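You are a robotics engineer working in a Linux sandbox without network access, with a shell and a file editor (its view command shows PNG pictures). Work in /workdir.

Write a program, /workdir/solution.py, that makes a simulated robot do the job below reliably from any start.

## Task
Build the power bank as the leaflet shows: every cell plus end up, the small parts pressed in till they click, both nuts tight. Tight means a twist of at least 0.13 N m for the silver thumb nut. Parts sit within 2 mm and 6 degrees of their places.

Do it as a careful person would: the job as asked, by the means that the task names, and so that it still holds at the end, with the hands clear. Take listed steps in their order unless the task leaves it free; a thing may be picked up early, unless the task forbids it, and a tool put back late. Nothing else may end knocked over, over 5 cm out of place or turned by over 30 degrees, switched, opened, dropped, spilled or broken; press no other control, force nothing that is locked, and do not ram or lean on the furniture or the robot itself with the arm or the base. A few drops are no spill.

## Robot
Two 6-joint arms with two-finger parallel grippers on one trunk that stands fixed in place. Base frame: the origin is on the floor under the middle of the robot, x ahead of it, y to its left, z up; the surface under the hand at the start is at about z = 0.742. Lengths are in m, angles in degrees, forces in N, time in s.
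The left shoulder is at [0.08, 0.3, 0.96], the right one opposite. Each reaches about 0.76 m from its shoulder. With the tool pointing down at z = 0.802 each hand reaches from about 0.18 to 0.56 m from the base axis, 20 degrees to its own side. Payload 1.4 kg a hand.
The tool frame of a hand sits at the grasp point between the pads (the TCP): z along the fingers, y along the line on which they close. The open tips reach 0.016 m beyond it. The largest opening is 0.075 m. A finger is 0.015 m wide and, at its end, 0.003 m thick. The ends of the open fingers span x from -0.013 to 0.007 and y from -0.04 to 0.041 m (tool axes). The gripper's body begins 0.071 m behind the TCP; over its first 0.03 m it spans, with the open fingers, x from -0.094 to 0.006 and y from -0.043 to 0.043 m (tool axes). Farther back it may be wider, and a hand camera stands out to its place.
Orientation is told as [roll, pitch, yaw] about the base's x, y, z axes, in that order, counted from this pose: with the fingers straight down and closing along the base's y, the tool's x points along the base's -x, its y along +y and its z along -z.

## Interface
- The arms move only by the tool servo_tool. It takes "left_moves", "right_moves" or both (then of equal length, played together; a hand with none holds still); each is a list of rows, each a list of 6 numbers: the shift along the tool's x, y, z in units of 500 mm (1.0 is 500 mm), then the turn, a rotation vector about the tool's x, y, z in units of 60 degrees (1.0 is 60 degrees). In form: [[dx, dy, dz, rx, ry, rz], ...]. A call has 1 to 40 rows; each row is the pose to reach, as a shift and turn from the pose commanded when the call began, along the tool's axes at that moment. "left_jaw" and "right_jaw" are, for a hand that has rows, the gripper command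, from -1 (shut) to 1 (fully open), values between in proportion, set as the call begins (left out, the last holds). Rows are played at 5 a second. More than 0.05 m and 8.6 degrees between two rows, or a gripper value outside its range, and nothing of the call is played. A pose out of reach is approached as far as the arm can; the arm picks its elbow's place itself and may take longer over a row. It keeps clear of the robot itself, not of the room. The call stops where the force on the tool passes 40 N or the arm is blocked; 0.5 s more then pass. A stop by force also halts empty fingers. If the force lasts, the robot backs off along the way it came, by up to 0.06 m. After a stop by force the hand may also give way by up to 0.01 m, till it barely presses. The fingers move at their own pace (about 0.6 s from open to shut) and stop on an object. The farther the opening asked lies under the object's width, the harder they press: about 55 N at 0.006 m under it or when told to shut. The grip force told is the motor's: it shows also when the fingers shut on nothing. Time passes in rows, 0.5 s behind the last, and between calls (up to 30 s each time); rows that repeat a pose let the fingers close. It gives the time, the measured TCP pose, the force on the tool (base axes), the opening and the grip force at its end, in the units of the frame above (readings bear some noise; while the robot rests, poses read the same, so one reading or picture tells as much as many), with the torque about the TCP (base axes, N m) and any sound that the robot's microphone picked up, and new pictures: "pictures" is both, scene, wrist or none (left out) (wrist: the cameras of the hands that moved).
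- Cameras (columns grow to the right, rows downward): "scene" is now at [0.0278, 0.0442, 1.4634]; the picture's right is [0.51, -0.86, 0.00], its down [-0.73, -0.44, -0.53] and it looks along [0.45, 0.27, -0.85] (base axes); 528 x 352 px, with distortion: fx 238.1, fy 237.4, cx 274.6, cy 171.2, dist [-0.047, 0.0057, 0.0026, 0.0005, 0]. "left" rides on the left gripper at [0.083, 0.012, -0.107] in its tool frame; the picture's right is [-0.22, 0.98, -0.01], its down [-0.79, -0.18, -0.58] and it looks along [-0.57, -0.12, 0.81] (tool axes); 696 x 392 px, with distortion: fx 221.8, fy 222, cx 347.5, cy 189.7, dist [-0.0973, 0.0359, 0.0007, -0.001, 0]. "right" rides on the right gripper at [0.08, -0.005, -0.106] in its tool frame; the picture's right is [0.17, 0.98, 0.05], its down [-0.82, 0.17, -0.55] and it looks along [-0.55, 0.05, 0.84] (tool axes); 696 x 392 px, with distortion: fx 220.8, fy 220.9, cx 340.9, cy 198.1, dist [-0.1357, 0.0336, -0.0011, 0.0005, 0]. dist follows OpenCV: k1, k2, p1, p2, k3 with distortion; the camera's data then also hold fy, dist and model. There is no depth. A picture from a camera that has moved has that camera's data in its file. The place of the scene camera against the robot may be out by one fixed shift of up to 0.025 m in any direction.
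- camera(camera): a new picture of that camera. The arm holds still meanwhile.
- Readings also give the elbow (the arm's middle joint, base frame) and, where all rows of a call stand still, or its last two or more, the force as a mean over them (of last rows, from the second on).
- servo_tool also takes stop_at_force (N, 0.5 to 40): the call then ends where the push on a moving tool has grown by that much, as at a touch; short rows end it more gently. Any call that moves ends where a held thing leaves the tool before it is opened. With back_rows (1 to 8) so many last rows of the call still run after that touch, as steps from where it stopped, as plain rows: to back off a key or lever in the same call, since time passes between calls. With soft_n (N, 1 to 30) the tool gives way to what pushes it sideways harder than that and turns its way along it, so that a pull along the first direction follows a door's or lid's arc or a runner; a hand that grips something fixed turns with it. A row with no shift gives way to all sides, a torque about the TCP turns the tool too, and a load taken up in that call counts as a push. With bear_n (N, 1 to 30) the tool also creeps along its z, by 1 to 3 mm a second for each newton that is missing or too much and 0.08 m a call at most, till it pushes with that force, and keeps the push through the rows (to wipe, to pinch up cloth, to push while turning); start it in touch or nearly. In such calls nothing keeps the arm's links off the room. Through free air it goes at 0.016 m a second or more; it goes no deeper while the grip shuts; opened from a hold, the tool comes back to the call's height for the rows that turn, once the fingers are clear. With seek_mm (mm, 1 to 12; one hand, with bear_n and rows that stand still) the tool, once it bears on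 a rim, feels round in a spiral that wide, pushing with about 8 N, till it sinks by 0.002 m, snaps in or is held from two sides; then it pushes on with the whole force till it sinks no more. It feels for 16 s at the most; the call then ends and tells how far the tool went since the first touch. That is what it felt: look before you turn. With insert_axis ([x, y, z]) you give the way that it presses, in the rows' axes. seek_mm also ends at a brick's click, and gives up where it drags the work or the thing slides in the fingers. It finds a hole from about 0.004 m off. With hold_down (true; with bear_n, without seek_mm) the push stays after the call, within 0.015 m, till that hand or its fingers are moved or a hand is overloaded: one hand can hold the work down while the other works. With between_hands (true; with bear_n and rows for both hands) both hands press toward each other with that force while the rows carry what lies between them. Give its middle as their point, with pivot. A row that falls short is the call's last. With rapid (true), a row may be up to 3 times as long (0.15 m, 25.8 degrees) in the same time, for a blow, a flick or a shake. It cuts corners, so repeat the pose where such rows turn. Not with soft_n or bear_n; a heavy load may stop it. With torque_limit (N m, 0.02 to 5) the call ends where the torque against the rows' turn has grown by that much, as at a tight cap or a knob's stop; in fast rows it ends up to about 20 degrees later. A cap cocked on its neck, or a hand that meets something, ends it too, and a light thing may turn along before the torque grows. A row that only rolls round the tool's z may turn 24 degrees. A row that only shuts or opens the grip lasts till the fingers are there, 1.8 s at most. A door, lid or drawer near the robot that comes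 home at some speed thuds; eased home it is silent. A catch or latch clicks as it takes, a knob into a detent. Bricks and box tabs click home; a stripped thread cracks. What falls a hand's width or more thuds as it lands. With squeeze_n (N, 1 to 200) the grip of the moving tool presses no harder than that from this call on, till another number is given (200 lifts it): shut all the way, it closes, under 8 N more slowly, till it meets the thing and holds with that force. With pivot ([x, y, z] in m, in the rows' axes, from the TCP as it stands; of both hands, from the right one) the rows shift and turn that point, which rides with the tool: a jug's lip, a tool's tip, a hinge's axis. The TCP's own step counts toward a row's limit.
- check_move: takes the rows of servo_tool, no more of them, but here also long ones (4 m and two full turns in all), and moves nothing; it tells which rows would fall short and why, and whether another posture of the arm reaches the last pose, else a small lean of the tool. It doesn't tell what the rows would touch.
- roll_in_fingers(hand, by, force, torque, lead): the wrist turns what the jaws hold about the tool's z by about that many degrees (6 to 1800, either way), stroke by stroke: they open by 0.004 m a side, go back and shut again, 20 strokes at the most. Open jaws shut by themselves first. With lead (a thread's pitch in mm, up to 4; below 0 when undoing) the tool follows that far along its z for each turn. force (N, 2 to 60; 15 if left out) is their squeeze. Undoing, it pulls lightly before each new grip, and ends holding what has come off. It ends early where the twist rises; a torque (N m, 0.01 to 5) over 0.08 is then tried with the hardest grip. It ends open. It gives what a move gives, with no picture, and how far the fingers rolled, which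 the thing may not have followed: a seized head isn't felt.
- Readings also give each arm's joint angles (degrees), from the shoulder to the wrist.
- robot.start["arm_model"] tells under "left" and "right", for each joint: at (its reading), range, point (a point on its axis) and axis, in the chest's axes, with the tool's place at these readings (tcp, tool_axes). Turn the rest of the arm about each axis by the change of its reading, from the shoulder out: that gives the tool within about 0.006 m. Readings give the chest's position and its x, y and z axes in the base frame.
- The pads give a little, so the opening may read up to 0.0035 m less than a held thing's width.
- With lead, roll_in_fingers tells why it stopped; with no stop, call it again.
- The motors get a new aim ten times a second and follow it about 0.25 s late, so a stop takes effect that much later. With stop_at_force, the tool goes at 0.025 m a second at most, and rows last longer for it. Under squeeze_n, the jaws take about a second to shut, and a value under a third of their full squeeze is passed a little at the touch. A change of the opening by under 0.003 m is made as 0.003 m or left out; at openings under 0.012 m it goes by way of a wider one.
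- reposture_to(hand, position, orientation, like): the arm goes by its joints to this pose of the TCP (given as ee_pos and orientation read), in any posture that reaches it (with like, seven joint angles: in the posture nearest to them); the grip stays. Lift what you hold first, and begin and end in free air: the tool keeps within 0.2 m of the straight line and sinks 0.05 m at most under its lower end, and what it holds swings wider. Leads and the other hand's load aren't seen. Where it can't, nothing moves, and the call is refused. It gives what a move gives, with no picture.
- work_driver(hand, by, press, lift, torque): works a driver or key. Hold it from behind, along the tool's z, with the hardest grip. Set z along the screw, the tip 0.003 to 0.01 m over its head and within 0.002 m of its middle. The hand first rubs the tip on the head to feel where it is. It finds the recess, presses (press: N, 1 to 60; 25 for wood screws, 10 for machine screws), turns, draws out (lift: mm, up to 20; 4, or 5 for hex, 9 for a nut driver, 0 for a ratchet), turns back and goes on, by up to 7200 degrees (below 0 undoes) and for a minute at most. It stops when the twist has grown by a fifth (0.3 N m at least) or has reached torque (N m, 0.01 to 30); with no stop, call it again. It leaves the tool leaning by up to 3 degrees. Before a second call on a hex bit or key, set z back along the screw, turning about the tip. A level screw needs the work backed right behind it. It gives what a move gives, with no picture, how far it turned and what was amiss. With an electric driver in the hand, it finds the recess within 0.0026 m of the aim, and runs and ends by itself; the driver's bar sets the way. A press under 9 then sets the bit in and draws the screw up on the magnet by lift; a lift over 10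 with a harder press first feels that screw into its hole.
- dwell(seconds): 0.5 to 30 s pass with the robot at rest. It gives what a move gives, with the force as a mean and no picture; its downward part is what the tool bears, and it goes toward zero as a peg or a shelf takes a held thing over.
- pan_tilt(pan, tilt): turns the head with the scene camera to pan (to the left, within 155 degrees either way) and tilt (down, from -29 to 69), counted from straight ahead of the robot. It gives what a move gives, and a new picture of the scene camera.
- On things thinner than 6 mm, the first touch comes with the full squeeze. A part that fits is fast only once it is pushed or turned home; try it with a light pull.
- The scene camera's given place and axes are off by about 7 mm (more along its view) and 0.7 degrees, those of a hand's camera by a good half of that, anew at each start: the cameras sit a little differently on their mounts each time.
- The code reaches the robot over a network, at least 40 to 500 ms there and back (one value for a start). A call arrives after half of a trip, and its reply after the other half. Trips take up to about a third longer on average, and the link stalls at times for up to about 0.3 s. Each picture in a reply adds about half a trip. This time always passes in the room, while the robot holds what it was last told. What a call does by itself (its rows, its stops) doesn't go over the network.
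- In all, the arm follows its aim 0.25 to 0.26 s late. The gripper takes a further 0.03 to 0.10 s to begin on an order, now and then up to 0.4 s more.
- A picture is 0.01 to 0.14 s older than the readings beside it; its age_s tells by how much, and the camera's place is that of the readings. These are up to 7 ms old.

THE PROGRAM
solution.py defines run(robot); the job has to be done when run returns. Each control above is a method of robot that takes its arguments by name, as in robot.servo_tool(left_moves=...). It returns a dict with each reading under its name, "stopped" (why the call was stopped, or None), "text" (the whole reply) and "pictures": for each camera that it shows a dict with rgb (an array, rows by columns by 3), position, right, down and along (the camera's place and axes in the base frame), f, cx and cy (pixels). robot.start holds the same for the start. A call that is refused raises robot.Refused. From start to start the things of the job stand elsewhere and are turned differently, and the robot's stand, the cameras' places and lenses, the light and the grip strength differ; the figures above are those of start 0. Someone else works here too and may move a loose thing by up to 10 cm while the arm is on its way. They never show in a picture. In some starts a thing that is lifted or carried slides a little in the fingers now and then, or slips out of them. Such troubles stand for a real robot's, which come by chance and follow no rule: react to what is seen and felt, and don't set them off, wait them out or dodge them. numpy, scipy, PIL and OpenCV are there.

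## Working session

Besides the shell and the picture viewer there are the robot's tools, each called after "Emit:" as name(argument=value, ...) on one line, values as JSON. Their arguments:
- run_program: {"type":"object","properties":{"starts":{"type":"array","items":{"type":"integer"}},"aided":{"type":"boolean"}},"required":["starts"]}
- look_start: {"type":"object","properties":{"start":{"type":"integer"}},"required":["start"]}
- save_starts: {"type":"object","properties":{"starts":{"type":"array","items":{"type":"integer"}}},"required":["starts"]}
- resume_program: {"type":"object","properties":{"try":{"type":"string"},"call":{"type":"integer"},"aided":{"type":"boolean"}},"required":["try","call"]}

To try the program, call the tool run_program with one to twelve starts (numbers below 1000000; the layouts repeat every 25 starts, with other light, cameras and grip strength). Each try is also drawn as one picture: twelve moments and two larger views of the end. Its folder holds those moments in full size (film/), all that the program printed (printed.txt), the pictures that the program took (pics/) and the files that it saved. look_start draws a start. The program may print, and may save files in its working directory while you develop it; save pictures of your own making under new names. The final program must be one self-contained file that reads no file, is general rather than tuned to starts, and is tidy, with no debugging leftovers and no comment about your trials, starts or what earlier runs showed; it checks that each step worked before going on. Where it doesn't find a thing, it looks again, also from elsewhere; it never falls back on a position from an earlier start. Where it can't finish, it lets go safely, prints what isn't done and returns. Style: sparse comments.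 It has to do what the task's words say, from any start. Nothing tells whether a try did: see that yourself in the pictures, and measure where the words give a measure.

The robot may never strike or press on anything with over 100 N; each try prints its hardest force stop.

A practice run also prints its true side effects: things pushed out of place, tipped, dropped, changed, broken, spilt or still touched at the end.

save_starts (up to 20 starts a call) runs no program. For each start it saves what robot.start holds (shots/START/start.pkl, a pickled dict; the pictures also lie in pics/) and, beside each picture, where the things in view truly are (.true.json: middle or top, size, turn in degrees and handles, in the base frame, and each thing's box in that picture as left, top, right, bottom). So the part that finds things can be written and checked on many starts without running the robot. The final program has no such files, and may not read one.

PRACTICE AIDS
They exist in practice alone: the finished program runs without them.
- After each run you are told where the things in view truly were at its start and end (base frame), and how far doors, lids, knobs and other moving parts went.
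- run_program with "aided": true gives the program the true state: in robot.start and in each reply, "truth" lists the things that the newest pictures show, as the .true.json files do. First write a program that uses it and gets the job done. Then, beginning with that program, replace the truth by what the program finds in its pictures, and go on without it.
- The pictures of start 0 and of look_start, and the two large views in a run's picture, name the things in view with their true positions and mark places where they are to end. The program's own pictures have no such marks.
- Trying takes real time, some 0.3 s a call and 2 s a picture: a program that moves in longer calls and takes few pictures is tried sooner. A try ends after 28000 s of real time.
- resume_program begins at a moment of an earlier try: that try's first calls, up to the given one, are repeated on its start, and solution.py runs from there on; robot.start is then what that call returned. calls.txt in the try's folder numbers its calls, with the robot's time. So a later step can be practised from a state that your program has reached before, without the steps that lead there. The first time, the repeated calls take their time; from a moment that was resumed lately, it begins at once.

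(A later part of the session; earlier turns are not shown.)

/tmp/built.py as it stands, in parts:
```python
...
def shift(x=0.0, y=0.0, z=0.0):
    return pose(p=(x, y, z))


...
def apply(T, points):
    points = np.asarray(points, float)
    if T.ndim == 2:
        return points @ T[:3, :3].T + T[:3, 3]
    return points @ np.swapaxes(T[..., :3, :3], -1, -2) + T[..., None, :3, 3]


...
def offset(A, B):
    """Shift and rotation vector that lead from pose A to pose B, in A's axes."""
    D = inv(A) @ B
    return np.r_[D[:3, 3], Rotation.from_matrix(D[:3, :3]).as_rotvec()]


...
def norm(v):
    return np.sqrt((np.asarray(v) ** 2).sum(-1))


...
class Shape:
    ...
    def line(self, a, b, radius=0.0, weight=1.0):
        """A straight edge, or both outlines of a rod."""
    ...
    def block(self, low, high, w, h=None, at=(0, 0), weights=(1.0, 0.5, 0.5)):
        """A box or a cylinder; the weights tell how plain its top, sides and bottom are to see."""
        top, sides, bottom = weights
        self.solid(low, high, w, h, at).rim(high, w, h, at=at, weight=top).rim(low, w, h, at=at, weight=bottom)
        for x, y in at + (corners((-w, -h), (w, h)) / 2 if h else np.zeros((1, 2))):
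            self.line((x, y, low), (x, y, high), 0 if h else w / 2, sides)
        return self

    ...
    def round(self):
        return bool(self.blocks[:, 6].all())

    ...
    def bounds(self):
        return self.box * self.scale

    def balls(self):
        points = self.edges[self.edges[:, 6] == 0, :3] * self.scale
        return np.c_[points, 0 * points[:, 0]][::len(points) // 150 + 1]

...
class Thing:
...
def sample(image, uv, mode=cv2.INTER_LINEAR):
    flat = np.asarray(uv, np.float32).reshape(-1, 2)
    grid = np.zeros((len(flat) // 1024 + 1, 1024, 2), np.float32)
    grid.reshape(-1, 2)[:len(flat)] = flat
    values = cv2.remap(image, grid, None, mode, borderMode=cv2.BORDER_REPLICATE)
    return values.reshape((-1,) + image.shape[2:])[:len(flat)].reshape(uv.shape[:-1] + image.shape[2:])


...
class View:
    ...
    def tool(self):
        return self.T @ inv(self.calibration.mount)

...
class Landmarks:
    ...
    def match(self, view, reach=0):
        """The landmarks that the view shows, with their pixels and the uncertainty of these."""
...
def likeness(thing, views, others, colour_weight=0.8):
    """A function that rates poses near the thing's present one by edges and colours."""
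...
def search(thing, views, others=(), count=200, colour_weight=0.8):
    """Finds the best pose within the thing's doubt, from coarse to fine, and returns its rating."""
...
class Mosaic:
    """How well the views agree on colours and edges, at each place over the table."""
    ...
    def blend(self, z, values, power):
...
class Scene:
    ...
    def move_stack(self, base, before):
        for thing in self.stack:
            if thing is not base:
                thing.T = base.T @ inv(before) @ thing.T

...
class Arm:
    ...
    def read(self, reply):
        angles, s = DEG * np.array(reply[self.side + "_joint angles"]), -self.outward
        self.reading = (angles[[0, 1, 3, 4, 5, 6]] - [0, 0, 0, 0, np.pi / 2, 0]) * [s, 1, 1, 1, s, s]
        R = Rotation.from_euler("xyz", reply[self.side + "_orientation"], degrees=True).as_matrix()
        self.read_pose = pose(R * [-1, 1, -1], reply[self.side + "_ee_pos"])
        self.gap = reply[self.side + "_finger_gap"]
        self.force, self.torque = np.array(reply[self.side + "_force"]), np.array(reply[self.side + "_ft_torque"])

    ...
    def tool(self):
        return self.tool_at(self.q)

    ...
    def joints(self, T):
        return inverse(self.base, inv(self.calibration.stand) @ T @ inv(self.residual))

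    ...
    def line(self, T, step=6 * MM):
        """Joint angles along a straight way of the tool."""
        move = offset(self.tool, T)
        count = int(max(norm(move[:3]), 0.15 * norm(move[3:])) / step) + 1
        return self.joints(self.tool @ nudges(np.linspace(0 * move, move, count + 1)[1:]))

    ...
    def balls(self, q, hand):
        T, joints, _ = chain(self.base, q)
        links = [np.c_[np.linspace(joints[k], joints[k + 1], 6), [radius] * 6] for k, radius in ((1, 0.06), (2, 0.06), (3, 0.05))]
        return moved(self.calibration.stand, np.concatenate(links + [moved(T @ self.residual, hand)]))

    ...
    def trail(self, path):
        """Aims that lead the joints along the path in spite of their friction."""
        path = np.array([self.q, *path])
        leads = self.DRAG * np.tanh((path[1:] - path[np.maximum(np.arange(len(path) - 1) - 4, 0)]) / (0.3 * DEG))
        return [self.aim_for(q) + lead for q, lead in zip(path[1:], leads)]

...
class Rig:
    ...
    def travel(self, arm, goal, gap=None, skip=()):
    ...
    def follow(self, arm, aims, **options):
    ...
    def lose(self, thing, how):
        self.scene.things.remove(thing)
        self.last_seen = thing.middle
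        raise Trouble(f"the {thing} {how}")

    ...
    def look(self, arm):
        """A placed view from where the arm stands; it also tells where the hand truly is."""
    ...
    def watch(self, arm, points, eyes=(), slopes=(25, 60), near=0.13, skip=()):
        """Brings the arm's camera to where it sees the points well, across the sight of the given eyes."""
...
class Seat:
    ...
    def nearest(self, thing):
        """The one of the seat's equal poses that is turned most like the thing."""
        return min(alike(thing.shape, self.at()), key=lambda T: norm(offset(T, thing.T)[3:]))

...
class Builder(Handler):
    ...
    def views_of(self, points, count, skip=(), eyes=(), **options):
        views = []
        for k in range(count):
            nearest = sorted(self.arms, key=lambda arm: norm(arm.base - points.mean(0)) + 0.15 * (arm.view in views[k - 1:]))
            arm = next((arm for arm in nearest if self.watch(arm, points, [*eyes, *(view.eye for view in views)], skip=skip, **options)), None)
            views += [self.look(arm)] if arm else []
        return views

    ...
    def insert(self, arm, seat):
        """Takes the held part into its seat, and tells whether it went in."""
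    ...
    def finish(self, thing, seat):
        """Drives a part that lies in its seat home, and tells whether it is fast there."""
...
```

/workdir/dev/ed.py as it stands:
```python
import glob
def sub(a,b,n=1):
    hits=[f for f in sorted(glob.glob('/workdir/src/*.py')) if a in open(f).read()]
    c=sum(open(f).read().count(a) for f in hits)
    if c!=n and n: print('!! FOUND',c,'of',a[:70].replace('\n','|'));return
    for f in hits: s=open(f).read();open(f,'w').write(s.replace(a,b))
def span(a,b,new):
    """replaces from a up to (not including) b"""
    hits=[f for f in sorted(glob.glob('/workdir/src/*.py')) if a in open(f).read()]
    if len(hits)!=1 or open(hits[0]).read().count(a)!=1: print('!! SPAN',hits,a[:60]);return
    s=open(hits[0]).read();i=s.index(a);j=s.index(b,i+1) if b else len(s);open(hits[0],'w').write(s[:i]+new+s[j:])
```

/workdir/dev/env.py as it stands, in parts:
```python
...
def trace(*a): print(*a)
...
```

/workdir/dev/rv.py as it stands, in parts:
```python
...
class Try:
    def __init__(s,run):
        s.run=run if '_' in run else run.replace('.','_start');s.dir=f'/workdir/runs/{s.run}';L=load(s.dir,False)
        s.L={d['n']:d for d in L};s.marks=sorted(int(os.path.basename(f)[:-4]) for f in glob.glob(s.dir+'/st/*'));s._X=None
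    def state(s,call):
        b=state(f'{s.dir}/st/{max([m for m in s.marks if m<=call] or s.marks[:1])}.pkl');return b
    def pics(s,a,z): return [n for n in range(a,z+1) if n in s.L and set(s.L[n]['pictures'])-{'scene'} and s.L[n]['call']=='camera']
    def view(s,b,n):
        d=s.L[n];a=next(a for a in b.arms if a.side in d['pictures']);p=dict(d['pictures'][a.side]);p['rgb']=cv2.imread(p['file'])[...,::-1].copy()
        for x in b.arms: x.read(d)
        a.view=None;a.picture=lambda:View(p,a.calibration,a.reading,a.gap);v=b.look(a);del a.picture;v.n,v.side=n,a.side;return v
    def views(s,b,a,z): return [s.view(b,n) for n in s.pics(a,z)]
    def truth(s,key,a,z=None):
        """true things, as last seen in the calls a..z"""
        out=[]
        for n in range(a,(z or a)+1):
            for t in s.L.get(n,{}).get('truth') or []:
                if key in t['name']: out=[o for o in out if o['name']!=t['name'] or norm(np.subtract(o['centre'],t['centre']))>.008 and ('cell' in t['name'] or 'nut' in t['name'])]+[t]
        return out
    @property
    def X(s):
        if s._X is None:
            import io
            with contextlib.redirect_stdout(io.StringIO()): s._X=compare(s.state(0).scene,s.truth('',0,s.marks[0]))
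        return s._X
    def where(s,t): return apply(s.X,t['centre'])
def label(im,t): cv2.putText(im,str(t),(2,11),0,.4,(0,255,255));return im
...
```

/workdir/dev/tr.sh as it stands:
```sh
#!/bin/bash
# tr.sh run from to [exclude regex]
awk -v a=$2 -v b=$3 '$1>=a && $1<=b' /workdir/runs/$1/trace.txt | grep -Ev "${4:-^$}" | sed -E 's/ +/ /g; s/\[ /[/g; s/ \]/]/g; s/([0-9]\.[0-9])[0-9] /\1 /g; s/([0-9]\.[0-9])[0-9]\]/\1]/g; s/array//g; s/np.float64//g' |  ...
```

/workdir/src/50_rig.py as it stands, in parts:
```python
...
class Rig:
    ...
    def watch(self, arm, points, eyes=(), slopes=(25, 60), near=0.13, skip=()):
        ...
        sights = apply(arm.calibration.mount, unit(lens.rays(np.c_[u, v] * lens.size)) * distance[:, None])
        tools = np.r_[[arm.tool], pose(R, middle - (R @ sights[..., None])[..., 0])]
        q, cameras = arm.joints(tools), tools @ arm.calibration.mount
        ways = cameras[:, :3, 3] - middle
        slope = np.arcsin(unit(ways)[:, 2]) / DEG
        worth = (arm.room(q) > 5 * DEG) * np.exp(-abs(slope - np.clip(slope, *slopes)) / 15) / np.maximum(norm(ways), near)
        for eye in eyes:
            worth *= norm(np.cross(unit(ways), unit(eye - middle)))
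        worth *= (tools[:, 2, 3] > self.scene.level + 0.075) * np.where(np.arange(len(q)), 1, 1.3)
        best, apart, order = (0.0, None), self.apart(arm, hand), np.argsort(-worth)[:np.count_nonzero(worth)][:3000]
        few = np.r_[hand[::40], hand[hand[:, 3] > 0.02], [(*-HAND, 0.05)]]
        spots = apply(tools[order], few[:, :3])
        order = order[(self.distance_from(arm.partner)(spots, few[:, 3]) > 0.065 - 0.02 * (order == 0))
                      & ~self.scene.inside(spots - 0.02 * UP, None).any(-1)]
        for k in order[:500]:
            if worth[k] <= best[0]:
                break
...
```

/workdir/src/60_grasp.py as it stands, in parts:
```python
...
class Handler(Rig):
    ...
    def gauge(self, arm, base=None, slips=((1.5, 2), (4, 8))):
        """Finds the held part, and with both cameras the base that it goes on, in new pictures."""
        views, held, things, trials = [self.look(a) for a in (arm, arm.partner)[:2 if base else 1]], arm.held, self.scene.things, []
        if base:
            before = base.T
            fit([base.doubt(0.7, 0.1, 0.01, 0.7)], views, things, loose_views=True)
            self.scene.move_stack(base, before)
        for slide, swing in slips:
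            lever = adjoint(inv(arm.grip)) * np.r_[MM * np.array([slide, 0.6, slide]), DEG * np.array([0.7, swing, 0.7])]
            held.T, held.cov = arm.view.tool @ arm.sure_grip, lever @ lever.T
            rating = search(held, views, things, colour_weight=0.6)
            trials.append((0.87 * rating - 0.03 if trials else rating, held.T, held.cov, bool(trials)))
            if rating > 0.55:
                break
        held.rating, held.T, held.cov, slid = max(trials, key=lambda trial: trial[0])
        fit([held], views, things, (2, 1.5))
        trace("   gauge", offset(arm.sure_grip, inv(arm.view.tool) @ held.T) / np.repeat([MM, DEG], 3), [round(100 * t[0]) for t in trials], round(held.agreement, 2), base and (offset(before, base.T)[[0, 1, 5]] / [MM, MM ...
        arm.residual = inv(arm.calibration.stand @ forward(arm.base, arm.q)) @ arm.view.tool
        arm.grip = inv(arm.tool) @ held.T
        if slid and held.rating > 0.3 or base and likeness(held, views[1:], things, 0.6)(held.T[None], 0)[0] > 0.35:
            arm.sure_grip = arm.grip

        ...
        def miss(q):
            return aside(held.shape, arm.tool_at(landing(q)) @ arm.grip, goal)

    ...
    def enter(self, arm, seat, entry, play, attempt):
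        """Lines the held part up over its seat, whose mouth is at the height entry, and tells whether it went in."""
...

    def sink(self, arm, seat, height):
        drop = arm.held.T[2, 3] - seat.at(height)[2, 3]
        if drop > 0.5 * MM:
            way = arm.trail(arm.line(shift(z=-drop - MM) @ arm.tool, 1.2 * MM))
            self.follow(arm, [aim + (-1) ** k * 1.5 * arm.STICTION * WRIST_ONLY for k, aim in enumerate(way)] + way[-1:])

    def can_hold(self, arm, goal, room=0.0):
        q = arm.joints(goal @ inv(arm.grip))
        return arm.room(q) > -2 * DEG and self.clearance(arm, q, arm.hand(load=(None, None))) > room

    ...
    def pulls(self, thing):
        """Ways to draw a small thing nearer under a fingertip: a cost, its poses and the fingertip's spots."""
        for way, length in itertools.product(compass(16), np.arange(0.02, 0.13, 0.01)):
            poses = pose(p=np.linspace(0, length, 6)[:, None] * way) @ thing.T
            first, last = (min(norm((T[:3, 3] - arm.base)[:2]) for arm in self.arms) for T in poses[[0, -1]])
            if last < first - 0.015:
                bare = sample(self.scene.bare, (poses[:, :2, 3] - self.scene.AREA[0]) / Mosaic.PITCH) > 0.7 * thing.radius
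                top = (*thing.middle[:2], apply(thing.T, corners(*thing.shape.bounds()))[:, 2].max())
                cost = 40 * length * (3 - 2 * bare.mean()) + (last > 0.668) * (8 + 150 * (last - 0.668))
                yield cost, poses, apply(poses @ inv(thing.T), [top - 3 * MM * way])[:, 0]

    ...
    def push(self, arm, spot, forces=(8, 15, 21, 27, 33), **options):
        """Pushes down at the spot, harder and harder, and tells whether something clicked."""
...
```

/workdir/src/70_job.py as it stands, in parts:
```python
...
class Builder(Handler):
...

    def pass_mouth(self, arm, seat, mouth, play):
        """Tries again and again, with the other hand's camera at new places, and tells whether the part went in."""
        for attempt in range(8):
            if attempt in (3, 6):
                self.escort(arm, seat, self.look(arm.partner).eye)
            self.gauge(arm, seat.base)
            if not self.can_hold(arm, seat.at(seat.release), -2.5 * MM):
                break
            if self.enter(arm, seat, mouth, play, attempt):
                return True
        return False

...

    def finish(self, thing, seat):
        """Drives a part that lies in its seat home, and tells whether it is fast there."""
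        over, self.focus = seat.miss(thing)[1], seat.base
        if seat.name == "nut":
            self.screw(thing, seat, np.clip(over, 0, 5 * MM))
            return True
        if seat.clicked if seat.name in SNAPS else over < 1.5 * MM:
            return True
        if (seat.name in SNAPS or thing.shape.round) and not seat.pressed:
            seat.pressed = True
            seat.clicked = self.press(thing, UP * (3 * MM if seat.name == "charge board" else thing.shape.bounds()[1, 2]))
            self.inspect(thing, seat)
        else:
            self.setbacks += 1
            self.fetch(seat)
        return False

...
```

```bash
cd /workdir; cat dev/top.py | head -30; grep -n "def " dev/env.py dev/lib0.py | cut -c1-150; dev/r <<'E'
ims=[]
for r in '046.0 047.103 047.104 047.105 047.106 046.17 046.19 046.23'.split():
    t=Try(r);b=t.state(0);V=t.views(b,0,t.marks[0])
    m=Mosaic(V,(.25,-.55),(.85,.65));im=m.blend(b.scene.level+.008,lambda v,uv:sample(v.rgb,uv),6)
    im=(255*np.clip(im/np.percentile(im,99),0,1)**.7).astype('u1').transpose(1,0,2)[::-1,::-1].copy()
    for a in b.arms:
        for rad in .655,.75: cv2.circle(im,(int((.65-a.base[1])/.0025),int((.85-a.base[0])/.0025)),int(rad/.0025),(255,0,0) if rad<.7 else (255,255,0),1)
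    ims.append(label(im,r))
out(ims,1450)
E
```

```text
from st import *
def draw(b,c,w=.3,px=370,arm=None):
    sc=b.scene;g=np.linspace(w/2,-w/2,px);P=np.stack(np.broadcast_arrays(c[0]+g[:,None]-.04,c[1]+g[None],0),-1);im=np.full((px,px,3),200,np.uint8)
    im[sample(sc.bare,(P[...,:2]-sc.AREA[0])/Mosaic.PITCH)>0]=255
    for t in sc.boards+sc.things+sc.risers:
        if t in sc.boards or norm(t.middle-c)<w:
            z=sc.level+.005 if t in sc.boards else t.T[2,3]+.002 if t.shape.name in ON_RISERS else t.middle[2];d=t.shape.distance(t.T,P+z*UP)
            im[d<0 if t not in sc.risers else abs(d)<.0006]=(0,0,255) if norm(t.middle-c)<.001 else (150,120,90)
    im[sc.clutter.query(P+(sc.level+.01)*UP)[0]<.003]=(0,160,255)
    for a in b.arms:
        for r in(.62,.67,.72): im[abs(norm((P-a.base)[...,:2])-r)<.0005]=(0,160,0)
    return im
def blame(b):
    C=collections.Counter();sc=b.scene
    def cl(a,q,hand,skip=()):
        r=Rig.clearance(b,a,q,hand,skip)
        if r<.0015 and RANDOM.random()<.05:
            B=a.balls(q,hand);C[min([((x.shape.distance(x.T,B[:,:3])-B[:,3]).min(),str(x)) for x in sc.things+sc.boards+sc.risers if x not in skip]+[((B[:,2]-B[:,3]).min()-sc.level,'table'),((sc.clutter.query(B[:,:3])[0]-B[:,3]-.01).min(),'clutter')])[1][:5]]+=1
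        return r
    def ct(*a): C['touch']+=1;return Handler.choose_touch(b,*a)
    b.clearance=cl;b.choose_touch=ct;return C
if __name__=='__main__':
  ims=[]
  for s,n in eval(sys.argv[1]):
    robot,b=begin(None,f'off/{s}',Dry);skip(b,n);t=max(b.scene.loose(STEPS[n].name),key=lambda t:t.T[0,3]);im=draw(b,t.middle);cv2.putText(im,f'{s} {t}',(3,14),0,.5,(0,0,0));ims.append(im)
    C=blame(b);env.trace=lambda *a:a[0]=='coax' and print(*a[:5],a[6]);print(s,t,b.coax(t),dict(C),why(b,t))
  sheet(ims,'/workdir/v/a.png')
dev/env.py:4:def trace(*a): print(*a)
dev/env.py:9:def survey_views(run):
dev/env.py:15:def dense(s):
dev/env.py:33:def ortho(V,T,w,h,res,n=12,minc=0.4,gamma=1.0):
dev/env.py:42:def ticks(im,res,step=5):
dev/env.py:48:def sheet(ims,out,width=1500):
dev/env.py:55:def lookat(v,c,w,h,res,gamma=0.7,im=None):
dev/env.py:60:    def pr(P):
dev/env.py:64:def show(v,things,others=(),px=240,gamma=0.7,w=None,c=None,aspect=0.8):
dev/env.py:70:def measure(pairs,others):
dev/env.py:89:def compare(sc,truth):
dev/env.py:102:def save(b,name):
dev/env.py:107:def restore(f,robot=None,cls=None):
dev/env.py:117:def snap(b,ts,ims,w=.13,px=300):
dev/env.py:120:def placed(b,run,calls=None):
dev/lib0.py:5:def Rx(a): c,s=np.cos(a),np.sin(a); return np.array([[1,0,0],[0,c,-s],[0,s,c]])
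dev/lib0.py:6:def Ry(a): c,s=np.cos(a),np.sin(a); return np.array([[c,0,s],[0,1,0],[-s,0,c]])
dev/lib0.py:7:def Rz(a): c,s=np.cos(a),np.sin(a); return np.array([[c,-s,0],[s,c,0],[0,0,1]])
dev/lib0.py:8:def pose(R=np.eye(3),p=(0,0,0)):
dev/lib0.py:10:def inv(T): return pose(T[:3,:3].T,-T[:3,:3].T@T[:3,3])
dev/lib0.py:11:def rpy2R(o): return Rot.from_euler('xyz',o,degrees=True).as_matrix()@R0
dev/lib0.py:15:def fk(h,q):
dev/lib0.py:20:def ik(h,T):
dev/lib0.py:31:def readq(h,r):
dev/lib0.py:34:def readT(h,r): return pose(rpy2R(r[h+'_orientation']),r[h+'_ee_pos'])
dev/lib0.py:35:def tool(yaw,tilt,roll=0): return Rz(D(yaw))@Ry(-D(tilt))@R0@Rz(D(roll))
dev/lib0.py:37:    def __init__(s,robot):
dev/lib0.py:40:    def note(s,name,kw,r):
dev/lib0.py:45:    def call(s,name,**kw):
dev/lib0.py:49:    def T(s,h): return readT(h,s.last)
dev/lib0.py:50:    def q(s,h): return readq(h,s.last)
dev/lib0.py:51:    def rows(s,h,Ts):
dev/lib0.py:56:    def play(s,h,Ts,**kw):
dev/lib0.py:62:    def line(s,A,B,step=0.03,ang=7):
dev/lib0.py:66:    def jline(s,h,A,B):
dev/lib0.py:72:    def go(s,h,T,hold=1,**kw): return s.play(h,s.jline(h,s.cmd[h],T)+[T]*hold,**kw)
dev/lib0.py:73:    def hop(s,h,T,z=0.9,**kw):
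dev/lib0.py:74:        def up(T):
```

View /workdir/v/a.png

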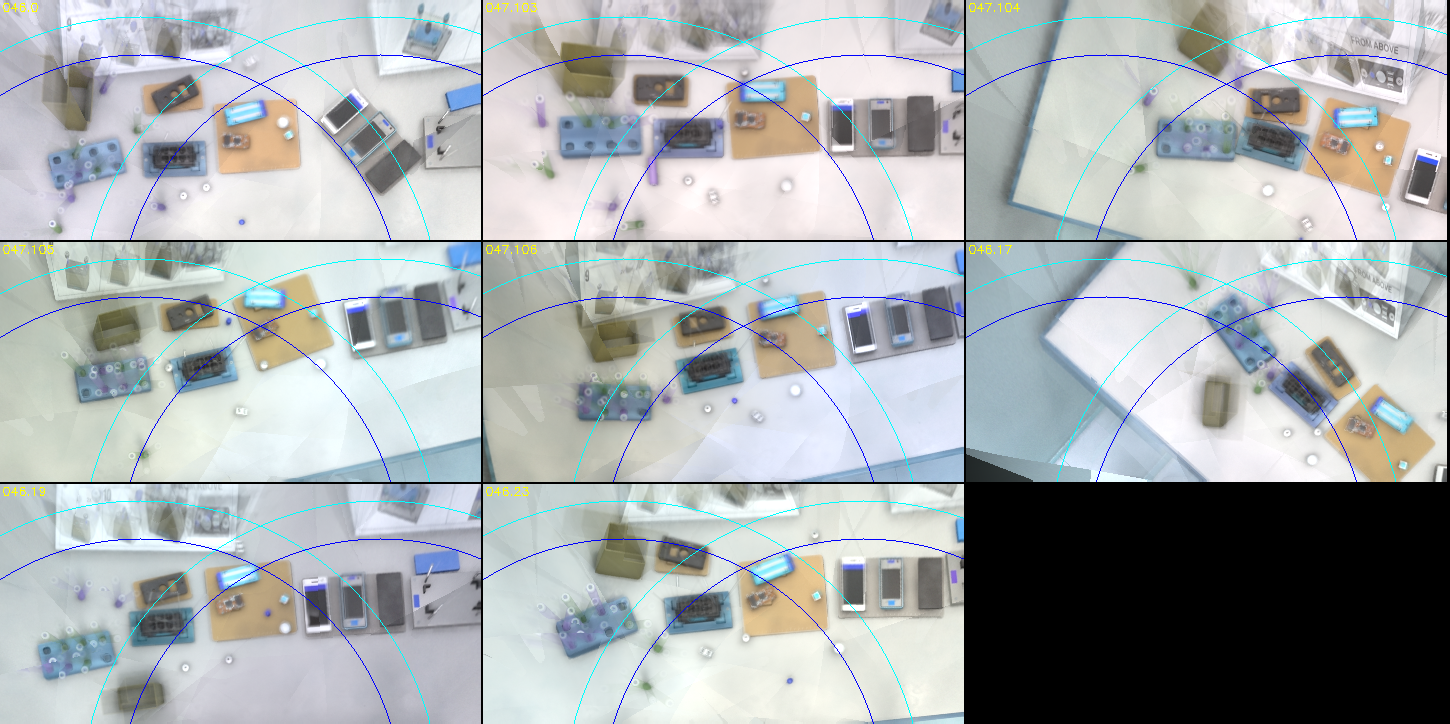

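```bash
cd /workdir; for a in "046_start10 125 175" "046_start23 98 145" "046_start3 80 145" "047_start103 866 900"; do echo "== $a"; W=110 dev/tr.sh $a "miss|ADV|lies|found|trim|gauge"; done; W=150 dev/tr.sh 046_start17 0 100 "miss|ADV|lies|trim|gauge|found" | head -12;  W=150 dev/tr.sh 046_start19 0 150 "miss|ADV|lies|trim|gauge|found" | head -12
```

```text
== 046_start10 125 175
125 seen [8.3 11.2 1.8] 0.5 0.3 1
125 TROUBLE the contact plate has moved
133 review contact plate [649.8 -83.5 754.8] 1 0.41
133 SPECIAL [dome]
133 plan dome [708.7 -55.7 751.3] None inf None
133 coax dome right 7.6 [-29.8 3.1 0.8 0. 0. 0.] [20.6 76.0 45.7 15.6 -13.7 -101.7] 45
153 review dome [697.9 -55.0 751.4] 1 0.48
153 SPECIAL [dome]
153 plan dome [697.9 -55.0 751.4] None inf None
153 coax dome right 7.0 [-19.9 1.3 0.6 0. 0. 0.] [21.2 73.0 52.3 12.2 -13.3 -101.5] 45
172 review dome [685.2 -58.4 750.5] 1 0.4
172 plan sleeve [476.2 481.4 772.9] left 1.0 30
175 seen [-1.5 -0.2 1.1] 0.4 0.7 237
== 046_start23 98 145
102 SPECIAL [nut]
102 plan nut [721.1 -178.9 739.2] None inf None
102 coax nut right 7.5 [-19.9 1.9 0.5 0. 0. 0.] [10.7 74.7 49.0 18.9 -12.4 -102.8] 40
122 review nut [709.5 -182.9 738.9] 1 0.55
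122 SPECIAL [nut]
122 plan nut [709.5 -182.9 738.9] None inf None
122 coax nut right 5.7 [-18.5 7.4 0.7 0. 0. 0.] [10.9 74.8 45.6 27.0 -11.1 -103.8] 35
139 review nut [700.9 -182.2 739.4] 1 0.4
139 SPECIAL [nut]
139 plan nut [700.9 -182.2 739.4] right 6.4 45
143 seen [2.6 -0.1 -0.8] 0.3 0.6 128
== 046_start3 80 145
85 SPECIAL [nut]
85 plan nut [667.4 -4.3 749.2] None inf None
85 coax nut left 9.2 [-19.9 1.3 0.5 0. 0. 0.] [-25.0 76.1 43.7 22.2 -9.2 -99.8] 40
106 review nut [650.1 4.3 756.6] 0 0.08
106 TROUBLE the nut was not what it seemed
122 review nut [682.9 -7.1 749.3] 1 0.57
122 SPECIAL [nut]
122 plan nut [682.9 -7.1 749.3] None inf None
122 coax nut left 8.8 [-19.2 -22.9 1.3 0. 0. 0.] [-24.7 76.3 46.3 14.4 -9.9 -98.8] 45
144 review nut [673.6 -21.3 749.6] 1 0.3
144 SPECIAL [nut]
144 plan nut [673.6 -21.3 749.6] None inf None
144 shunt lamp chip right 4.0 [260. 0. 742.3] 1.0
== 047_start103 866 900
867 plan nut [668.3 -2.7 748.1] right 3.3 45
869 seen [27.5 -7.2 -0.3] 0.4 0.2 30
869 TROUBLE the nut has moved
876 review nut [693.4 -10.6 748.1] 1 0.51
876 plan nut [693.4 -10.6 748.1] None inf None
876 coax nut right 8.1 [-20.2 -45.6 1.7 0. 0. 0.] [25.6 77.8 43.6 15.5 -10.4 -97.9] 45
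898 review nut [684.2 -44.7 757.3] 0 0.07
898 TROUBLE the nut was not what it seemed
45 refine 429 5545 [0.2 1.3] 88
45 refine 373 2211 [0.2 0.6] 21
45 refine 481 5921 [0.2 1.3] 149
45 refine 437 2476 [0.1 0.5] 34
45 refine 1093 10056 [0.1 0.7] 124
45 refine 1056 7539 [0.1 0.4] 83
45 holder ((0.6538670423777497), holder in jig, 0.00095)
51 review pink cell [691.8 -106.6 769.2] 1 0.46
51 polarity 0.45
59 review green cell [746.3 84.5 769.] 1 0.6
59 polarity 2.01
66 review button [191.5 -370.2 746.5] 1 0.37
45 refine 492 5302 [0.2 1.1] 79
45 refine 456 2408 [0.1 0.5] 21
45 refine 498 5468 [0.2 1.1] 94
45 refine 466 2489 [0.1 0.5] 23
45 refine 1381 10460 [0.1 0.6] 247
45 refine 1357 8406 [0.1 0.4] 190
45 holder ((0.536109517647806), holder in jig, 0.00095)
52 review port block [483.6 -130.7 741.8] -1 0.23
52 TROUBLE the port block was not what it seemed
61 review nut [389.5 187.6 740.0] 1 0.5
68 review nut [409.5 79.3 739.9] 1 0.57
88 review port block [594.5 -94.7 739.4] 1 0.14
```

```bash
cd /workdir; python - <<'E'
import glob,re,collections
R=collections.defaultdict(list)
for f in sorted(glob.glob('runs/047*/trace.txt')):
    for l in open(f):
        m=re.match(r'(\d+)\s+inspect (.*?) \[(.*?)\] \[.*\] (\S+) (\S+)',l)
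        if m:
            o=list(map(float,m[3].split()));R[m[2].replace('pink ','').replace('green ','')].append((round(100*float(m[4])),f[14:17]+'@'+m[1],round(o[2])))
for k,v in R.items(): v.sort();print(k,len(v),v[:4],[x[0] for x in v[4::max(1,len(v)//8)]])
E
cat dev/ga.py | cut -c1-260; python dev/ga.py cell 047 | cut -c1-250 | tail -15
```

```text
cell 91 [(20, '105@280', 10), (20, '107@503', -1), (27, '105@349', 0), (30, '110@229', 10)] [32, 56, 62, 65, 68, 71, 74, 77]
contact plate 7 [(57, '120@652', 0), (63, '102@469', 0), (65, '122@446', 0), (67, '103@521', 0)] [70, 71, 73]
charge board 9 [(29, '120@702', 1), (38, '122@579', 0), (40, '103@580', 0), (42, '102@520', -1)] [43, 43, 44, 48, 51]
lamp chip 7 [(51, '110@722', 0), (55, '104@609', 0), (60, '102@550', 0), (63, '110@708', 1)] [65, 65, 68]
port block 6 [(50, '103@666', 0), (52, '122@653', 0), (53, '104@643', 0), (57, '110@753', 0)] [59, 63]
sleeve 6 [(37, '122@718', 1), (43, '103@745', -2), (47, '102@698', 2), (48, '102@715', 1)] [48, 48]
top plate 5 [(56, '122@762', 1), (58, '103@779', 0), (64, '102@770', 1), (64, '110@885', 1)] [65]
nut 8 [(31, '110@1124', 6), (40, '110@928', 6), (47, '102@803', 4), (52, '108@854', 4)] [55, 55, 56, 61]
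button 4 [(58, '102@1100', 0), (60, '102@1087', 1), (65, '108@954', 0), (71, '108@939', 1)] []
dome 4 [(66, '102@1148', 1), (68, '108@999', 0), (71, '102@1135', 2), (76, '108@986', 2)] []
"""replays the gauges of a try against the truth: ga.py names run... ; rows go to /tmp/ga_<run>.pkl"""
from rv import *
KEY={'pink cell':'pink','green cell':'green','charge board':'charge','lamp chip':'chip','port block':'port'}
def events(t):
    for l in open(t.dir+'/trace.txt'):
        w=l.split()
        if len(w)>1 and w[0].isdigit(): yield int(w[0]),w[1],l
def seated(t,k,key,guess):
    """true middle of the part of step k, soon after it was seated"""
    n=next((n for n,w,l in events(t) if w=='ADV' and int(l.split()[2])==k+1),max(t.L))
    c=[x['centre'] for m in range(n-2,n+12) for x in t.truth(key,m) if norm(t.where(x)-guess)<.005]
    return np.mean(c,0) if c else None
def replay(t,names,hook=None):
    b=None
    for n,w,l in events(t):
        if w=='ADV':
            b=None
            if any(x in l for x in names):
                b=t.state(n);arm=next((a for a in b.arms if a.held),None)
                if arm is None or arm.held.shape.name!=b.seat.name: b=None;continue
                h=arm.held;key=KEY.get(h.shape.name,h.shape.name);mid=lambda:Thing(h.shape,b.seat.at()).middle
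                ref=seated(t,int(l.split()[2]),key,mid());b.focus=b.seat.base
                if ref is None: ref=apply(inv(t.X),mid())
        elif w=='gauge' and b and 'None' not in l:
            for a in b.arms: a.view=None
            V={}
            for a in b.arms: V[a]=t.view(b,max(m for m in range(n-40,n+1) if m in t.L and t.L[m]['call']=='camera' and a.side in t.L[m]['pictures']))
            for a in b.arms: a.read(t.L[n]);a.view=V[a]
            b.gauge(arm,b.seat.base)
            c=min(t.truth(key,n-1,n) or [None],key=lambda x:x and norm(t.where(x)-h.middle))
            if c is None or norm(t.where(c)-h.middle)>.015: continue
            e=(h.middle-mid()-t.X[:3,:3]@(c['centre']-ref))/MM;y=unit(arm.tool[:3,1]*[1,1,0])
            row=(t.run,n,h.shape.name,np.array([np.cross(y,UP),y,UP])@e,np.arccos(min(h.T[2,2],1))/DEG,c['tilt'],h.rating,h.agreement)
            if hook: hook(b,arm,row)
            yield row
def report(rows,worst=4):
    for name in dict.fromkeys(r[2] for r in rows):
        R=[r for r in rows if r[2]==name];E=np.array([[*r[3],r[4]-r[5]] for r in R])
        print(name,len(R),'med',np.median(abs(E),0).round(1),'p90',np.percentile(abs(E),90,axis=0).round(1),'rat',np.percentile([r[6] for r in R],[10,50]).round(2),
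              ' '.join(f"{R[k][0][9:]}@{R[k][1]}{E[k].round().astype(int)}".replace('  ',' ').replace('[ ','[') for k in np.argsort(-norm(E*[1,1,1,.7]))[:worst]))
if __name__=='__main__':
    import multiprocessing as mp
    def job(r): return list(replay(Try(r),sys.argv[1].split(',')))
    runs=sys.argv[2:] if '.' in sys.argv[2] else sorted(os.path.basename(d) for a in sys.argv[2:] for d in glob.glob(f'/workdir/runs/{a}_*'))
    rows=sum(mp.Pool(2).map(job,runs,1),[]);pickle.dump(rows,open('/tmp/ga.pkl','wb'));report(rows)
pink cell 129 med [0.6 0.5 0.6 0.5] p90 [1.3 1.1 1.6 1.3] rat [0.48 0.55] 104@280[-4 1 1 3] 104@204[-2 0 0 5] 112@289[4 -1 0 2] 104@183[-3 -1 -2 -1]
green cell 111 med [0.5 0.5 0.7 0.5] p90 [1.2 1.  1.6 1.5] rat [0.44 0.57] 107@429[6  1 -4 -35] 107@399[4 -1 -1 -14] 107@315[2 -1 -3 -1] 107@621[0 -2 -3 -1]
```

```bash
cd /workdir; cp -r src /tmp/src047; python - <<'E'
import sys;sys.path.insert(0,'dev')
from ed import *
span("""            rating = search(held, views, things, colour_weight=0.6)
            trials.append((0.87""","""        trace("   gauge\"""","""            search(held, views, things, 100 * int(slide + 1), 0.6)
            fit([held], views, things, (2, 1.5))
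            rating = likeness(held, views, things, 0.6)(held.T[None], 0)[0]
            trials.append((0.94 * rating - 0.02 if trials else rating, held.T, bool(trials)))
        held.rating, held.T, slid = max(trials, key=lambda trial: trial[0])
""")
sub("""block(0, 64, 18, weights=(0, 1, 1))""","""block(0, 64, 18, weights=(0, 1, 0.6))""")
E
python dev/ga.py cell,board,plate,chip,port,sleeve,nut,button,dome 047 | cut -c1-250 | tail -15; mkdir -p /tmp/new; cp src/* /tmp/new; cp /tmp/src047/* src/; python dev/ga.py board,plate,chip,port,sleeve,nut,button,dome 047 | cut -c1-250 | tail -15; cp /tmp/new/* src/
```

```text
pink cell 129 med [0.5 0.4 0.6 0.4] p90 [1.3 1.1 1.8 1.5] rat [0.45 0.54] 122@139[3 1 -3 4] 104@280[-3 1 0 5] 104@183[-3 -1 -2 -2] 104@204[-3 0 -3 1]
green cell 110 med [0.4 0.5 0.6 0.6] p90 [1.3 1.1 1.6 1.4] rat [0.44 0.55] 122@400[6 -1 -1 2] 107@315[2 -1 -3 -1] 107@621[0 -2 -3 -1] 105@335[-1 0 -3 -1]
contact plate 10 med [0.6 0.3 0.5 0.2] p90 [1.4 0.4 1.  0.5] rat [0.55 0.59] 110@582[-2 0 0 0] 122@432[-1 1 0 0] 108@452[-1 0 -1 0] 120@624[-1 0 1 0]
charge board 14 med [0.5 0.5 0.5 0.6] p90 [1.6 1.6 1.1 1. ] rat [0.34 0.36] 120@677[-4 -1 -1 -1] 122@495[2 -1 -1 -1] 102@504[1 -2 0 -1] 110@640[0 -2 -1 0]
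lamp chip 6 med [0.4 0.7 1.  1.1] p90 [0.7 1.  1.1 5.2] rat [0.34 0.39] 110@680[1 0 -1 8] 104@595[0 -1 0 2] 103@621[1 -1 -1 1] 122@594[0 1 1 1]
port block 6 med [0.5 0.3 0.5 0.8] p90 [0.7 1.6 0.6 2.1] rat [0.34 0.42] 104@626[-1 0 0 3] 102@567[0 -2 0 1] 122@635[0 -1 1 0] 103@649[1 0 -1 -1]
sleeve 22 med [0.5 0.6 0.5 0.4] p90 [1.8 1.5 2.1 0.7] rat [0.42 0.48] 102@638[0 -2 2 1] 122@679[2 1 -1 0] 102@650[0 -1 3 0] 102@664[-1 -1 2 0]
top plate 7 med [1.2 0.6 0.7 0.4] p90 [1.8 1.4 1.2 0.5] rat [0.53 0.59] 122@733[2 -1 1 0] 108@687[-2 1 1 0] 103@767[-1 1 -1 0] 122@747[1 0 1 1]
nut 10 med [0.7 0.6 0.4 1.7] p90 [1.4 1.2 0.7 3.1] rat [0.4  0.46] 110@1095[-1 -1 0 3] 110@1108[-2 0 0 2] 103@796[-1 0 1 4] 102@787[1 0 0 3]
contact plate 10 med [0.6 0.3 0.5 0.2] p90 [1.4 0.4 1.  0.5] rat [0.52 0.57] 110@582[-2 0 0 0] 122@432[-1 1 0 0] 108@452[-1 0 -1 0] 120@624[-1 0 1 0]
charge board 14 med [0.6 0.5 0.4 0.6] p90 [1.6 1.6 1.2 1.2] rat [0.35 0.36] 120@677[-4 -1 -1 -1] 102@504[1 -2 0 -1] 122@495[2 -1 -1 -1] 110@640[0 -2 -1 0]
lamp chip 6 med [0.4 0.7 0.6 1. ] p90 [0.8 1.  1.1 2.3] rat [0.33 0.42] 103@621[0 -1 -1 2] 104@595[0 -1 0 2] 122@594[-1 1 1 1] 110@680[1 0 0 1]
port block 6 med [0.5 0.3 0.4 0.6] p90 [0.7 1.6 0.6 2.3] rat [0.37 0.46] 102@567[1 -2 0 2] 104@626[-1 0 0 3] 122@635[0 -1 1 0] 103@649[1 0 0 0]
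sleeve 22 med [0.5 0.6 0.5 0.4] p90 [1.7 1.4 1.9 0.7] rat [0.44 0.48] 102@664[-2 -1 2 0] 102@638[0 -2 2 1] 122@679[2 1 -1 -1] 102@650[0 -1 3 0]
top plate 7 med [1.2 0.6 0.7 0.4] p90 [1.8 1.4 1.2 0.5] rat [0.47 0.58] 122@733[2 -1 1 0] 108@687[-2 1 1 0] 103@767[-1 1 -1 0] 122@747[1 0 1 1]
nut 10 med [0.7 0.6 0.4 1.4] p90 [1.  1.1 1.2 3.8] rat [0.39 0.49] 110@1108[1 0 -1 -5] 110@1095[1 -1 -1 4] 103@796[-1 0 1 4] 102@787[1 0 0 3]
```

```bash
cd /workdir; cp /tmp/src047/60_grasp.py src/; python - <<'E'
import sys;sys.path.insert(0,'dev')
from ed import *
sub("""0.87 * rating - 0.03 if trials""","""0.89 * rating - 0.03 if trials""")
sub("if rating > 0.55:\n","if rating > 0.6:\n")
span("    def sink(self, arm, seat, height):","    def can_hold(","""    def slide(self, arm, seat, height):
        \"\"\"Moves the held part straight up or down, with a trembling wrist.\"\"\"
        way = arm.trail(arm.line(shift(z=height - seat.miss(arm.held)[1]) @ arm.tool, 1.2 * MM))
        self.follow(arm, [aim + (-1) ** k * 1.5 * arm.STICTION * WRIST_ONLY for k, aim in enumerate(way)] + way[-1:])
        self.look(arm)

""")
span("    def pass_mouth(","    def finish(",'''    def sight(self, arm, seat, anew=False):
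        """Finds the held part and its seat, with the other hand's camera brought to where it sees both."""
        held, eyes = arm.held, [self.look(a).eye for a in (arm, arm.partner)[:1 + anew]]
        edges = held.shape.balls()[::len(held.shape.balls()) // 24, :3]
        points = np.r_[apply(held.T, edges), apply(seat.at(seat.mouths[-1, 0]), edges[::2])]
        self.watch(arm.partner, points, eyes, (15, 40) if seat.base.shape.name == "top plate" else (25, 60), skip=[held])
        self.gauge(arm, seat.base)

    def drive(self, arm, seat, mouth, depth):
        """Takes a part that has entered the mouth on to the depth, and tells whether it got there."""
        thing = arm.held
        if seat.miss(thing)[1] > depth + 0.5 * MM:
            self.slide(arm, seat, depth - MM)
        if depth > seat.release:
            return seat.miss(thing)[1] < (mouth + depth) / 2
        if seat.name in SNAPS and not thing.shape.round and not arm.clicked:
            self.push(arm, thing.middle, gap=0, squeeze_n=50)
        elif seat.miss(thing)[1] > depth + 1.5 * MM and not arm.clicked:
            self.push(arm, thing.middle, (5, 10), gap=0, squeeze_n=50)
        seat.clicked = seat.name in SNAPS and arm.clicked
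        if seat.clicked:
            return True
        self.sight(arm, seat, anew=mouth < 2.5 * MM)
        beside, over, turned = seat.miss(thing)
        trace("   driven", round(beside / MM, 1), round(over / MM, 1), round(turned / DEG, 1))
        if mouth < 2.5 * MM:
            return beside + turned * thing.radius < 1.5 * MM and over < mouth + MM
        return beside < 3.5 * MM and over < max(depth + 3 * MM, mouth - 8 * MM) and over < mouth - 1.5 * MM

    def pass_mouth(self, arm, seat, mouth, play, depth):
        """Tries again and again, with the other hand's camera at new places, and tells whether the part went in."""
        for attempt in range(8):
            self.sight(arm, seat, anew=attempt in (2, 4, 6))
            if not self.can_hold(arm, seat.at(seat.release), -2.5 * MM):
                break
            within = seat.miss(arm.held)[1] < mouth - 3 * MM
            if (within or self.enter(arm, seat, mouth, play, attempt)) and self.drive(arm, seat, mouth, depth):
                return True
            self.slide(arm, seat, max(mouth, seat.miss(arm.held)[1]) + 5 * MM)
        return False

    def insert(self, arm, seat):
        """Takes the held part into its seat, and tells whether it went in."""
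        self.look(arm)
        if not self.can_hold(arm, seat.at(seat.release), -2.5 * MM):
            return False
        beside, _, turned = seat.miss(arm.held)
        if beside > 4 * MM or turned > 5 * DEG:
            self.travel(arm, arm.joints(seat.at(seat.hover) @ inv(arm.grip)))
        arm.heard, self.focus = "", seat.base
        depths = [*seat.mouths[1:, 0] + 6 * MM, seat.release]
        return all(self.pass_mouth(arm, seat, *mouth, depth) for mouth, depth in zip(seat.mouths, depths))

    def inspect(self, thing, seat):
        """Finds the part in or on its seat, with both cameras, and from other sides if that leaves doubt."""
        views, before, start = [self.look(arm) for arm in self.arms], seat.base.T, thing.T
        fit([seat.base.doubt(0.7, 0.1, 0.01, 0.7)], views, self.scene.things)
        self.scene.move_stack(seat.base, before)
        others = [other for other in self.scene.things if other is not thing]
        for more in 0, 2:
            views, trials = views + self.views_of(thing.corners + 2 * MM * UP, more, [thing]), []
            for T, doubt, trust in (seat.nearest(thing), (0.7, 1.5, 1, 1), 1), (start, (0.7, 1.5, 1, 1), 0.95), (start, (2, 2, 8, 3), 0.8):
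                trials.append(Thing(thing.shape, T).doubt(*doubt))
                trials[-1].rating = search(trials[-1], views, others, colour_weight=0.6) * trust
            best = max(trials, key=merit)
            fit([best], views, others, (2, 1.5))
            thing.T, thing.rating = best.T, best.rating
            trace("  inspect", thing, offset(seat.nearest(thing), thing.T) / np.repeat([MM, DEG], 3), [round(100 * t.rating) for t in trials], round(thing.rating, 2), 0)
            if thing.rating > 0.35 or seat.clicked:
                return
        if thing.rating < 0.24:
            self.lose(thing, "is not to be seen in its place")

''')
sub("""    @property
    def upright(self):""","""    @property
    def corners(self):
        return apply(self.T, corners(*self.shape.bounds()))

    @property
    def upright(self):""")
sub("apply(thing.T, corners(*thing.shape.bounds()))","thing.corners",0)
sub("np.where(np.arange(len(q)), 1, 1.3)","np.where(np.arange(len(q)), 1, 1.5)")
E
W=200 dev/tr.sh 047_start110 1120 1330 "miss|ADV|lies|trim|gauge|found" | head -50; grep -h twist runs/047*/trace.txt | sed -E 's/ +/ /g; s/\. / /g' | cut -c1-120 | head -40
```

```text
1124 inspect nut [-1.1 0.1 5.6 2.1 0.1 0.4] [31, 29, 25] 0.3 0.61
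1138 stroke 17.1 [-1.3 0.3 2.2]
1142 stroke 17.1 [-1.2 0.3 -0.8]
1146 stroke 17.1 [-1.5 -0.1 0.5]
1150 stroke 17.9 [-1.0 0.3 -3.1]
1154 stroke 18.2 [-1.2 0.1 1.4]
1160 stroke 17.1 [-0.9 1.9 2.6]
1164 stroke 17.1 [-2.2 -1.5 1.8]
1168 stroke 17.1 [-1.0 2.6 -0.0]
1172 stroke 17.1 [-1.6 -0.5 1.9]
1176 stroke 17.1 [-1.6 -0.6 2.5]
1190 stroke 17.1 [-0.2 2.1 -0.3]
1194 stroke 17.1 [-0.3 2.1 -1.2]
1198 stroke 17.1 [-1.0 -1.0 0.4]
1202 stroke 18.2 [-0.8 -0.1 -1.3]
1206 stroke 18.2 [-1.2 0.3 -0.4]
1214 stroke 17.1 [-0.8 2.6 -1.3]
1242 twist 0.0 [0. 0. 1. 1. -3. 1. -2. 2. 2. -1. 4. 2. 1. 6. -1. 1. 6. 2.]
1252 stroke 17.1 [-0.2 1.5 0.7]
1256 stroke 17.5 [-0.3 1.9 0.1]
1260 stroke 18.2 [0.0 2.0 -0.9]
1288 twist 0.0 [0. 0. 5. 14. 8. 10. 9. 5. 13. 8. 3. 6. 10. 7. 12. 9. 13. 8.]
1302 stroke 18.2 [-1.0 0.3 -0.2]
1306 stroke 18.2 [-0.7 1.2 -1.3]
1310 stroke 18.2 [-0.8 0.6 -0.5]
856 twist 0.04 [ 0 0 14 10 10 4 -3 -6 6 12 11 20 11 20 23 20 24.]
1001 twist 0.05 [ 0 0 3 5 8 5 7 5 7 14 8 6 10 6 9 9 11 11.]
1046 twist 0.06 [ 0 0 15 25 24 19.]
864 twist 0.02 [ 0 0 12 11 16 18 22 25 22.]
823 twist 0.02 [ 0 0 9 13 13 17 17 21 24 27.]
904 twist 0.03 [ 0 0 3 -3 4 12 10 16 11 15 22 20 19 21 24 26.]
994 twist 0.04 [0 0 3 3 5 6 1 4 1 6 1 2 2 4 3 3 5 5.]
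1036 twist 0.02 [ 0 0 3 2 7 8 7 7 8 8 6 8 8 11 7 11 8 10.]
1063 twist 0.02 [ 0 0 24 29 36.]
1242 twist 0.06 [ 0 0 1 1 -3 1 -2 2 2 -1 4 2 1 6 -1 1 6 2.]
1288 twist 0.06 [ 0 0 5 14 8 10 9 5 13 8 3 6 10 7 12 9 13 8.]
1336 twist 0.07 [ 0 0 6 7 10 11 7 6 8 6 6 5 9 7 10 12 11 9.]
1405 twist 0.06 [ 0 0 9 7 8 7 6 11 4 8 7 8 6 10 8 10 8 11.]
1456 twist 0.04 [ 0 0 8 7 -2 -1 5 15 26 19 8 8 8 11 8 14 9 24.]
1506 twist 0.05 [ 0 0 13 12 10 14 10 10 9 7 8 8 7 12 13 18 10 9.]
1556 twist 0.04 [ 0 0 9 12 12 12 12 12 9 7 11 11 11 17 15 16 17 17.]
1606 twist 0.05 [ 0 0 8 10 8 3 0 2 2 9 12 12 28 39.]
860 twist 0.03 [ 0 0 -4 -0 7 11 9 10 9 10 11 15 13 14 11 14 14 13.]
887 twist 0.04 [ 0 0 17 41.]
```

```bash
cd /workdir; dev/r <<'E'
for r,a,z in ('047.110',1266,1290),('047.110',1314,1337),('047.108',1014,1037),('047.108',1054,1064):
    t=Try(r);b=t.state(a);T=b.seat.at();print(r,a)
    o=[]
    for n in range(a,z+1):
        d=t.L[n]
        if d['call']!='servo_tool' or n%2: continue
        s='left' if 'left_moves' in d['kw'] else 'right';arm=b.arms[s=='right'];arm.read(d)
        if not o: b.arms[s=='right'].view=None;t.view(b,max(m for m in t.pics(a-30,n) if s in t.L[m]['pictures']));arm.read(d)
        o.append(f"{n} g{arm.gap/MM:.1f} F{d[s+'_gripper_force']:.0f} p{(apply(inv(T),arm.tool[:3,3])/MM).round().astype(int)} f{arm.force.round().astype(int)} t{arm.torque[2]:.2f} e6 {(arm.aim-arm.reading)[5]/DEG:.1f} q{(arm.q[3:]/DEG).round().astype(int)}".replace('  ',' ').replace('[ ','['))
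    print(' | '.join(o))
t=Try('047.110');b=t.state(1200)
print([(n,round(x['yaw']),round(x['centre'][2]/MM,1)) for n in t.pics(1125,1620) for x in t.truth('nut',n) if norm(t.where(x)-b.seat.at()[:3,3])<.02][::2])
E
```

```text
047.110 1266
1266 g36.1 F0 p[2 4 18] f[-2 2 -1] t0.00 e6 101.6 q[27 -17 -27] | 1268 g36.1 F0 p[0 4 18] f[2 -2 -1] t0.06 e6 99.8 q[26 -16 -25] | 1270 g36.1 F0 p[0 5 16] f[4 -2 0] t0.04 e6 94.6 q[25 -13 -20] | 1272 g17.5 F52 p[2 4 17] f[0 0 0] t0.05 e6 92.3 q[24 -12 -17] | 1274 g17.5 F52 p[2 3 17] f[1 -1 2] t0.19 e6 88.1 q[23 -9 -13] | 1276 g17.5 F52 p[2 3 17] f[3 -2 2] t0.15 e6 83.7 q[22 -6 -9] | 1278 g17.5 F52 p[2 3 17] f[3 -2 1] t0.10 e6 79.1 q[22 -3 -4] | 1280 g17.1 F52 p[3 2 17] f[2 -1 1] t0.14 e6 74.3 q[21 1 1] | 1282 g17.1 F52 p[4 2 17] f[1 -1 0] t0.12 e6 69.5 q[21 4 5] | 1284 g17.1 F52 p[4 3 16] f[0 0 0] t0.13 e6 65.0 q[22 7 10] | 1286 g17.1 F51 p[5 2 16] f[-1 0 0] t0.14 e6 60.3 q[23 10 15] | 1288 g17.1 F52 p[5 1 16] f[-4 2 0] t0.13 e6 55.4 q[25 13 20] | 1290 g36.1 F0 p[2 0 18] f[2 0 0] t-0.01 e6 55.5 q[24 13 19]
047.110 1314
1314 g36.5 F0 p[1 4 19] f[-1 0 0] t0.04 e6 101.8 q[27 -17 -27] | 1316 g36.5 F0 p[0 4 19] f[3 -3 1] t0.04 e6 99.6 q[27 -16 -25] | 1318 g36.5 F0 p[0 5 17] f[3 -2 1] t0.04 e6 94.8 q[25 -13 -20] | 1320 g17.5 F52 p[2 3 18] f[2 -2 1] t0.03 e6 92.0 q[24 -11 -17] | 1322 g17.5 F52 p[2 3 17] f[3 -2 0] t0.14 e6 88.3 q[23 -9 -13] | 1324 g17.5 F52 p[3 3 17] f[3 -4 2] t0.17 e6 83.5 q[22 -6 -9] | 1326 g17.5 F52 p[3 2 17] f[0 -1 0] t0.13 e6 79.0 q[22 -2 -4] | 1328 g17.5 F51 p[3 3 17] f[-2 0 1] t0.13 e6 74.1 q[21 1 1] | 1330 g17.5 F52 p[4 2 17] f[-2 0 1] t0.12 e6 69.7 q[22 4 5] | 1332 g17.5 F52 p[5 2 17] f[-2 0 0] t0.13 e6 65.0 q[22 7 10] | 1334 g17.5 F52 p[5 1 18] f[-3 0 0] t0.18 e6 60.0 q[23 11 15] | 1336 g17.5 F52 p[5 1 17] f[-4 0 -1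] t0.14 e6 55.3 q[25 14 20]
047.108 1014Traceback (most recent call last):
  File "/tmp/r_20151.py", line 7, in <module>
    d=t.L[n]
      ~~~^^^
KeyError: 1014
```

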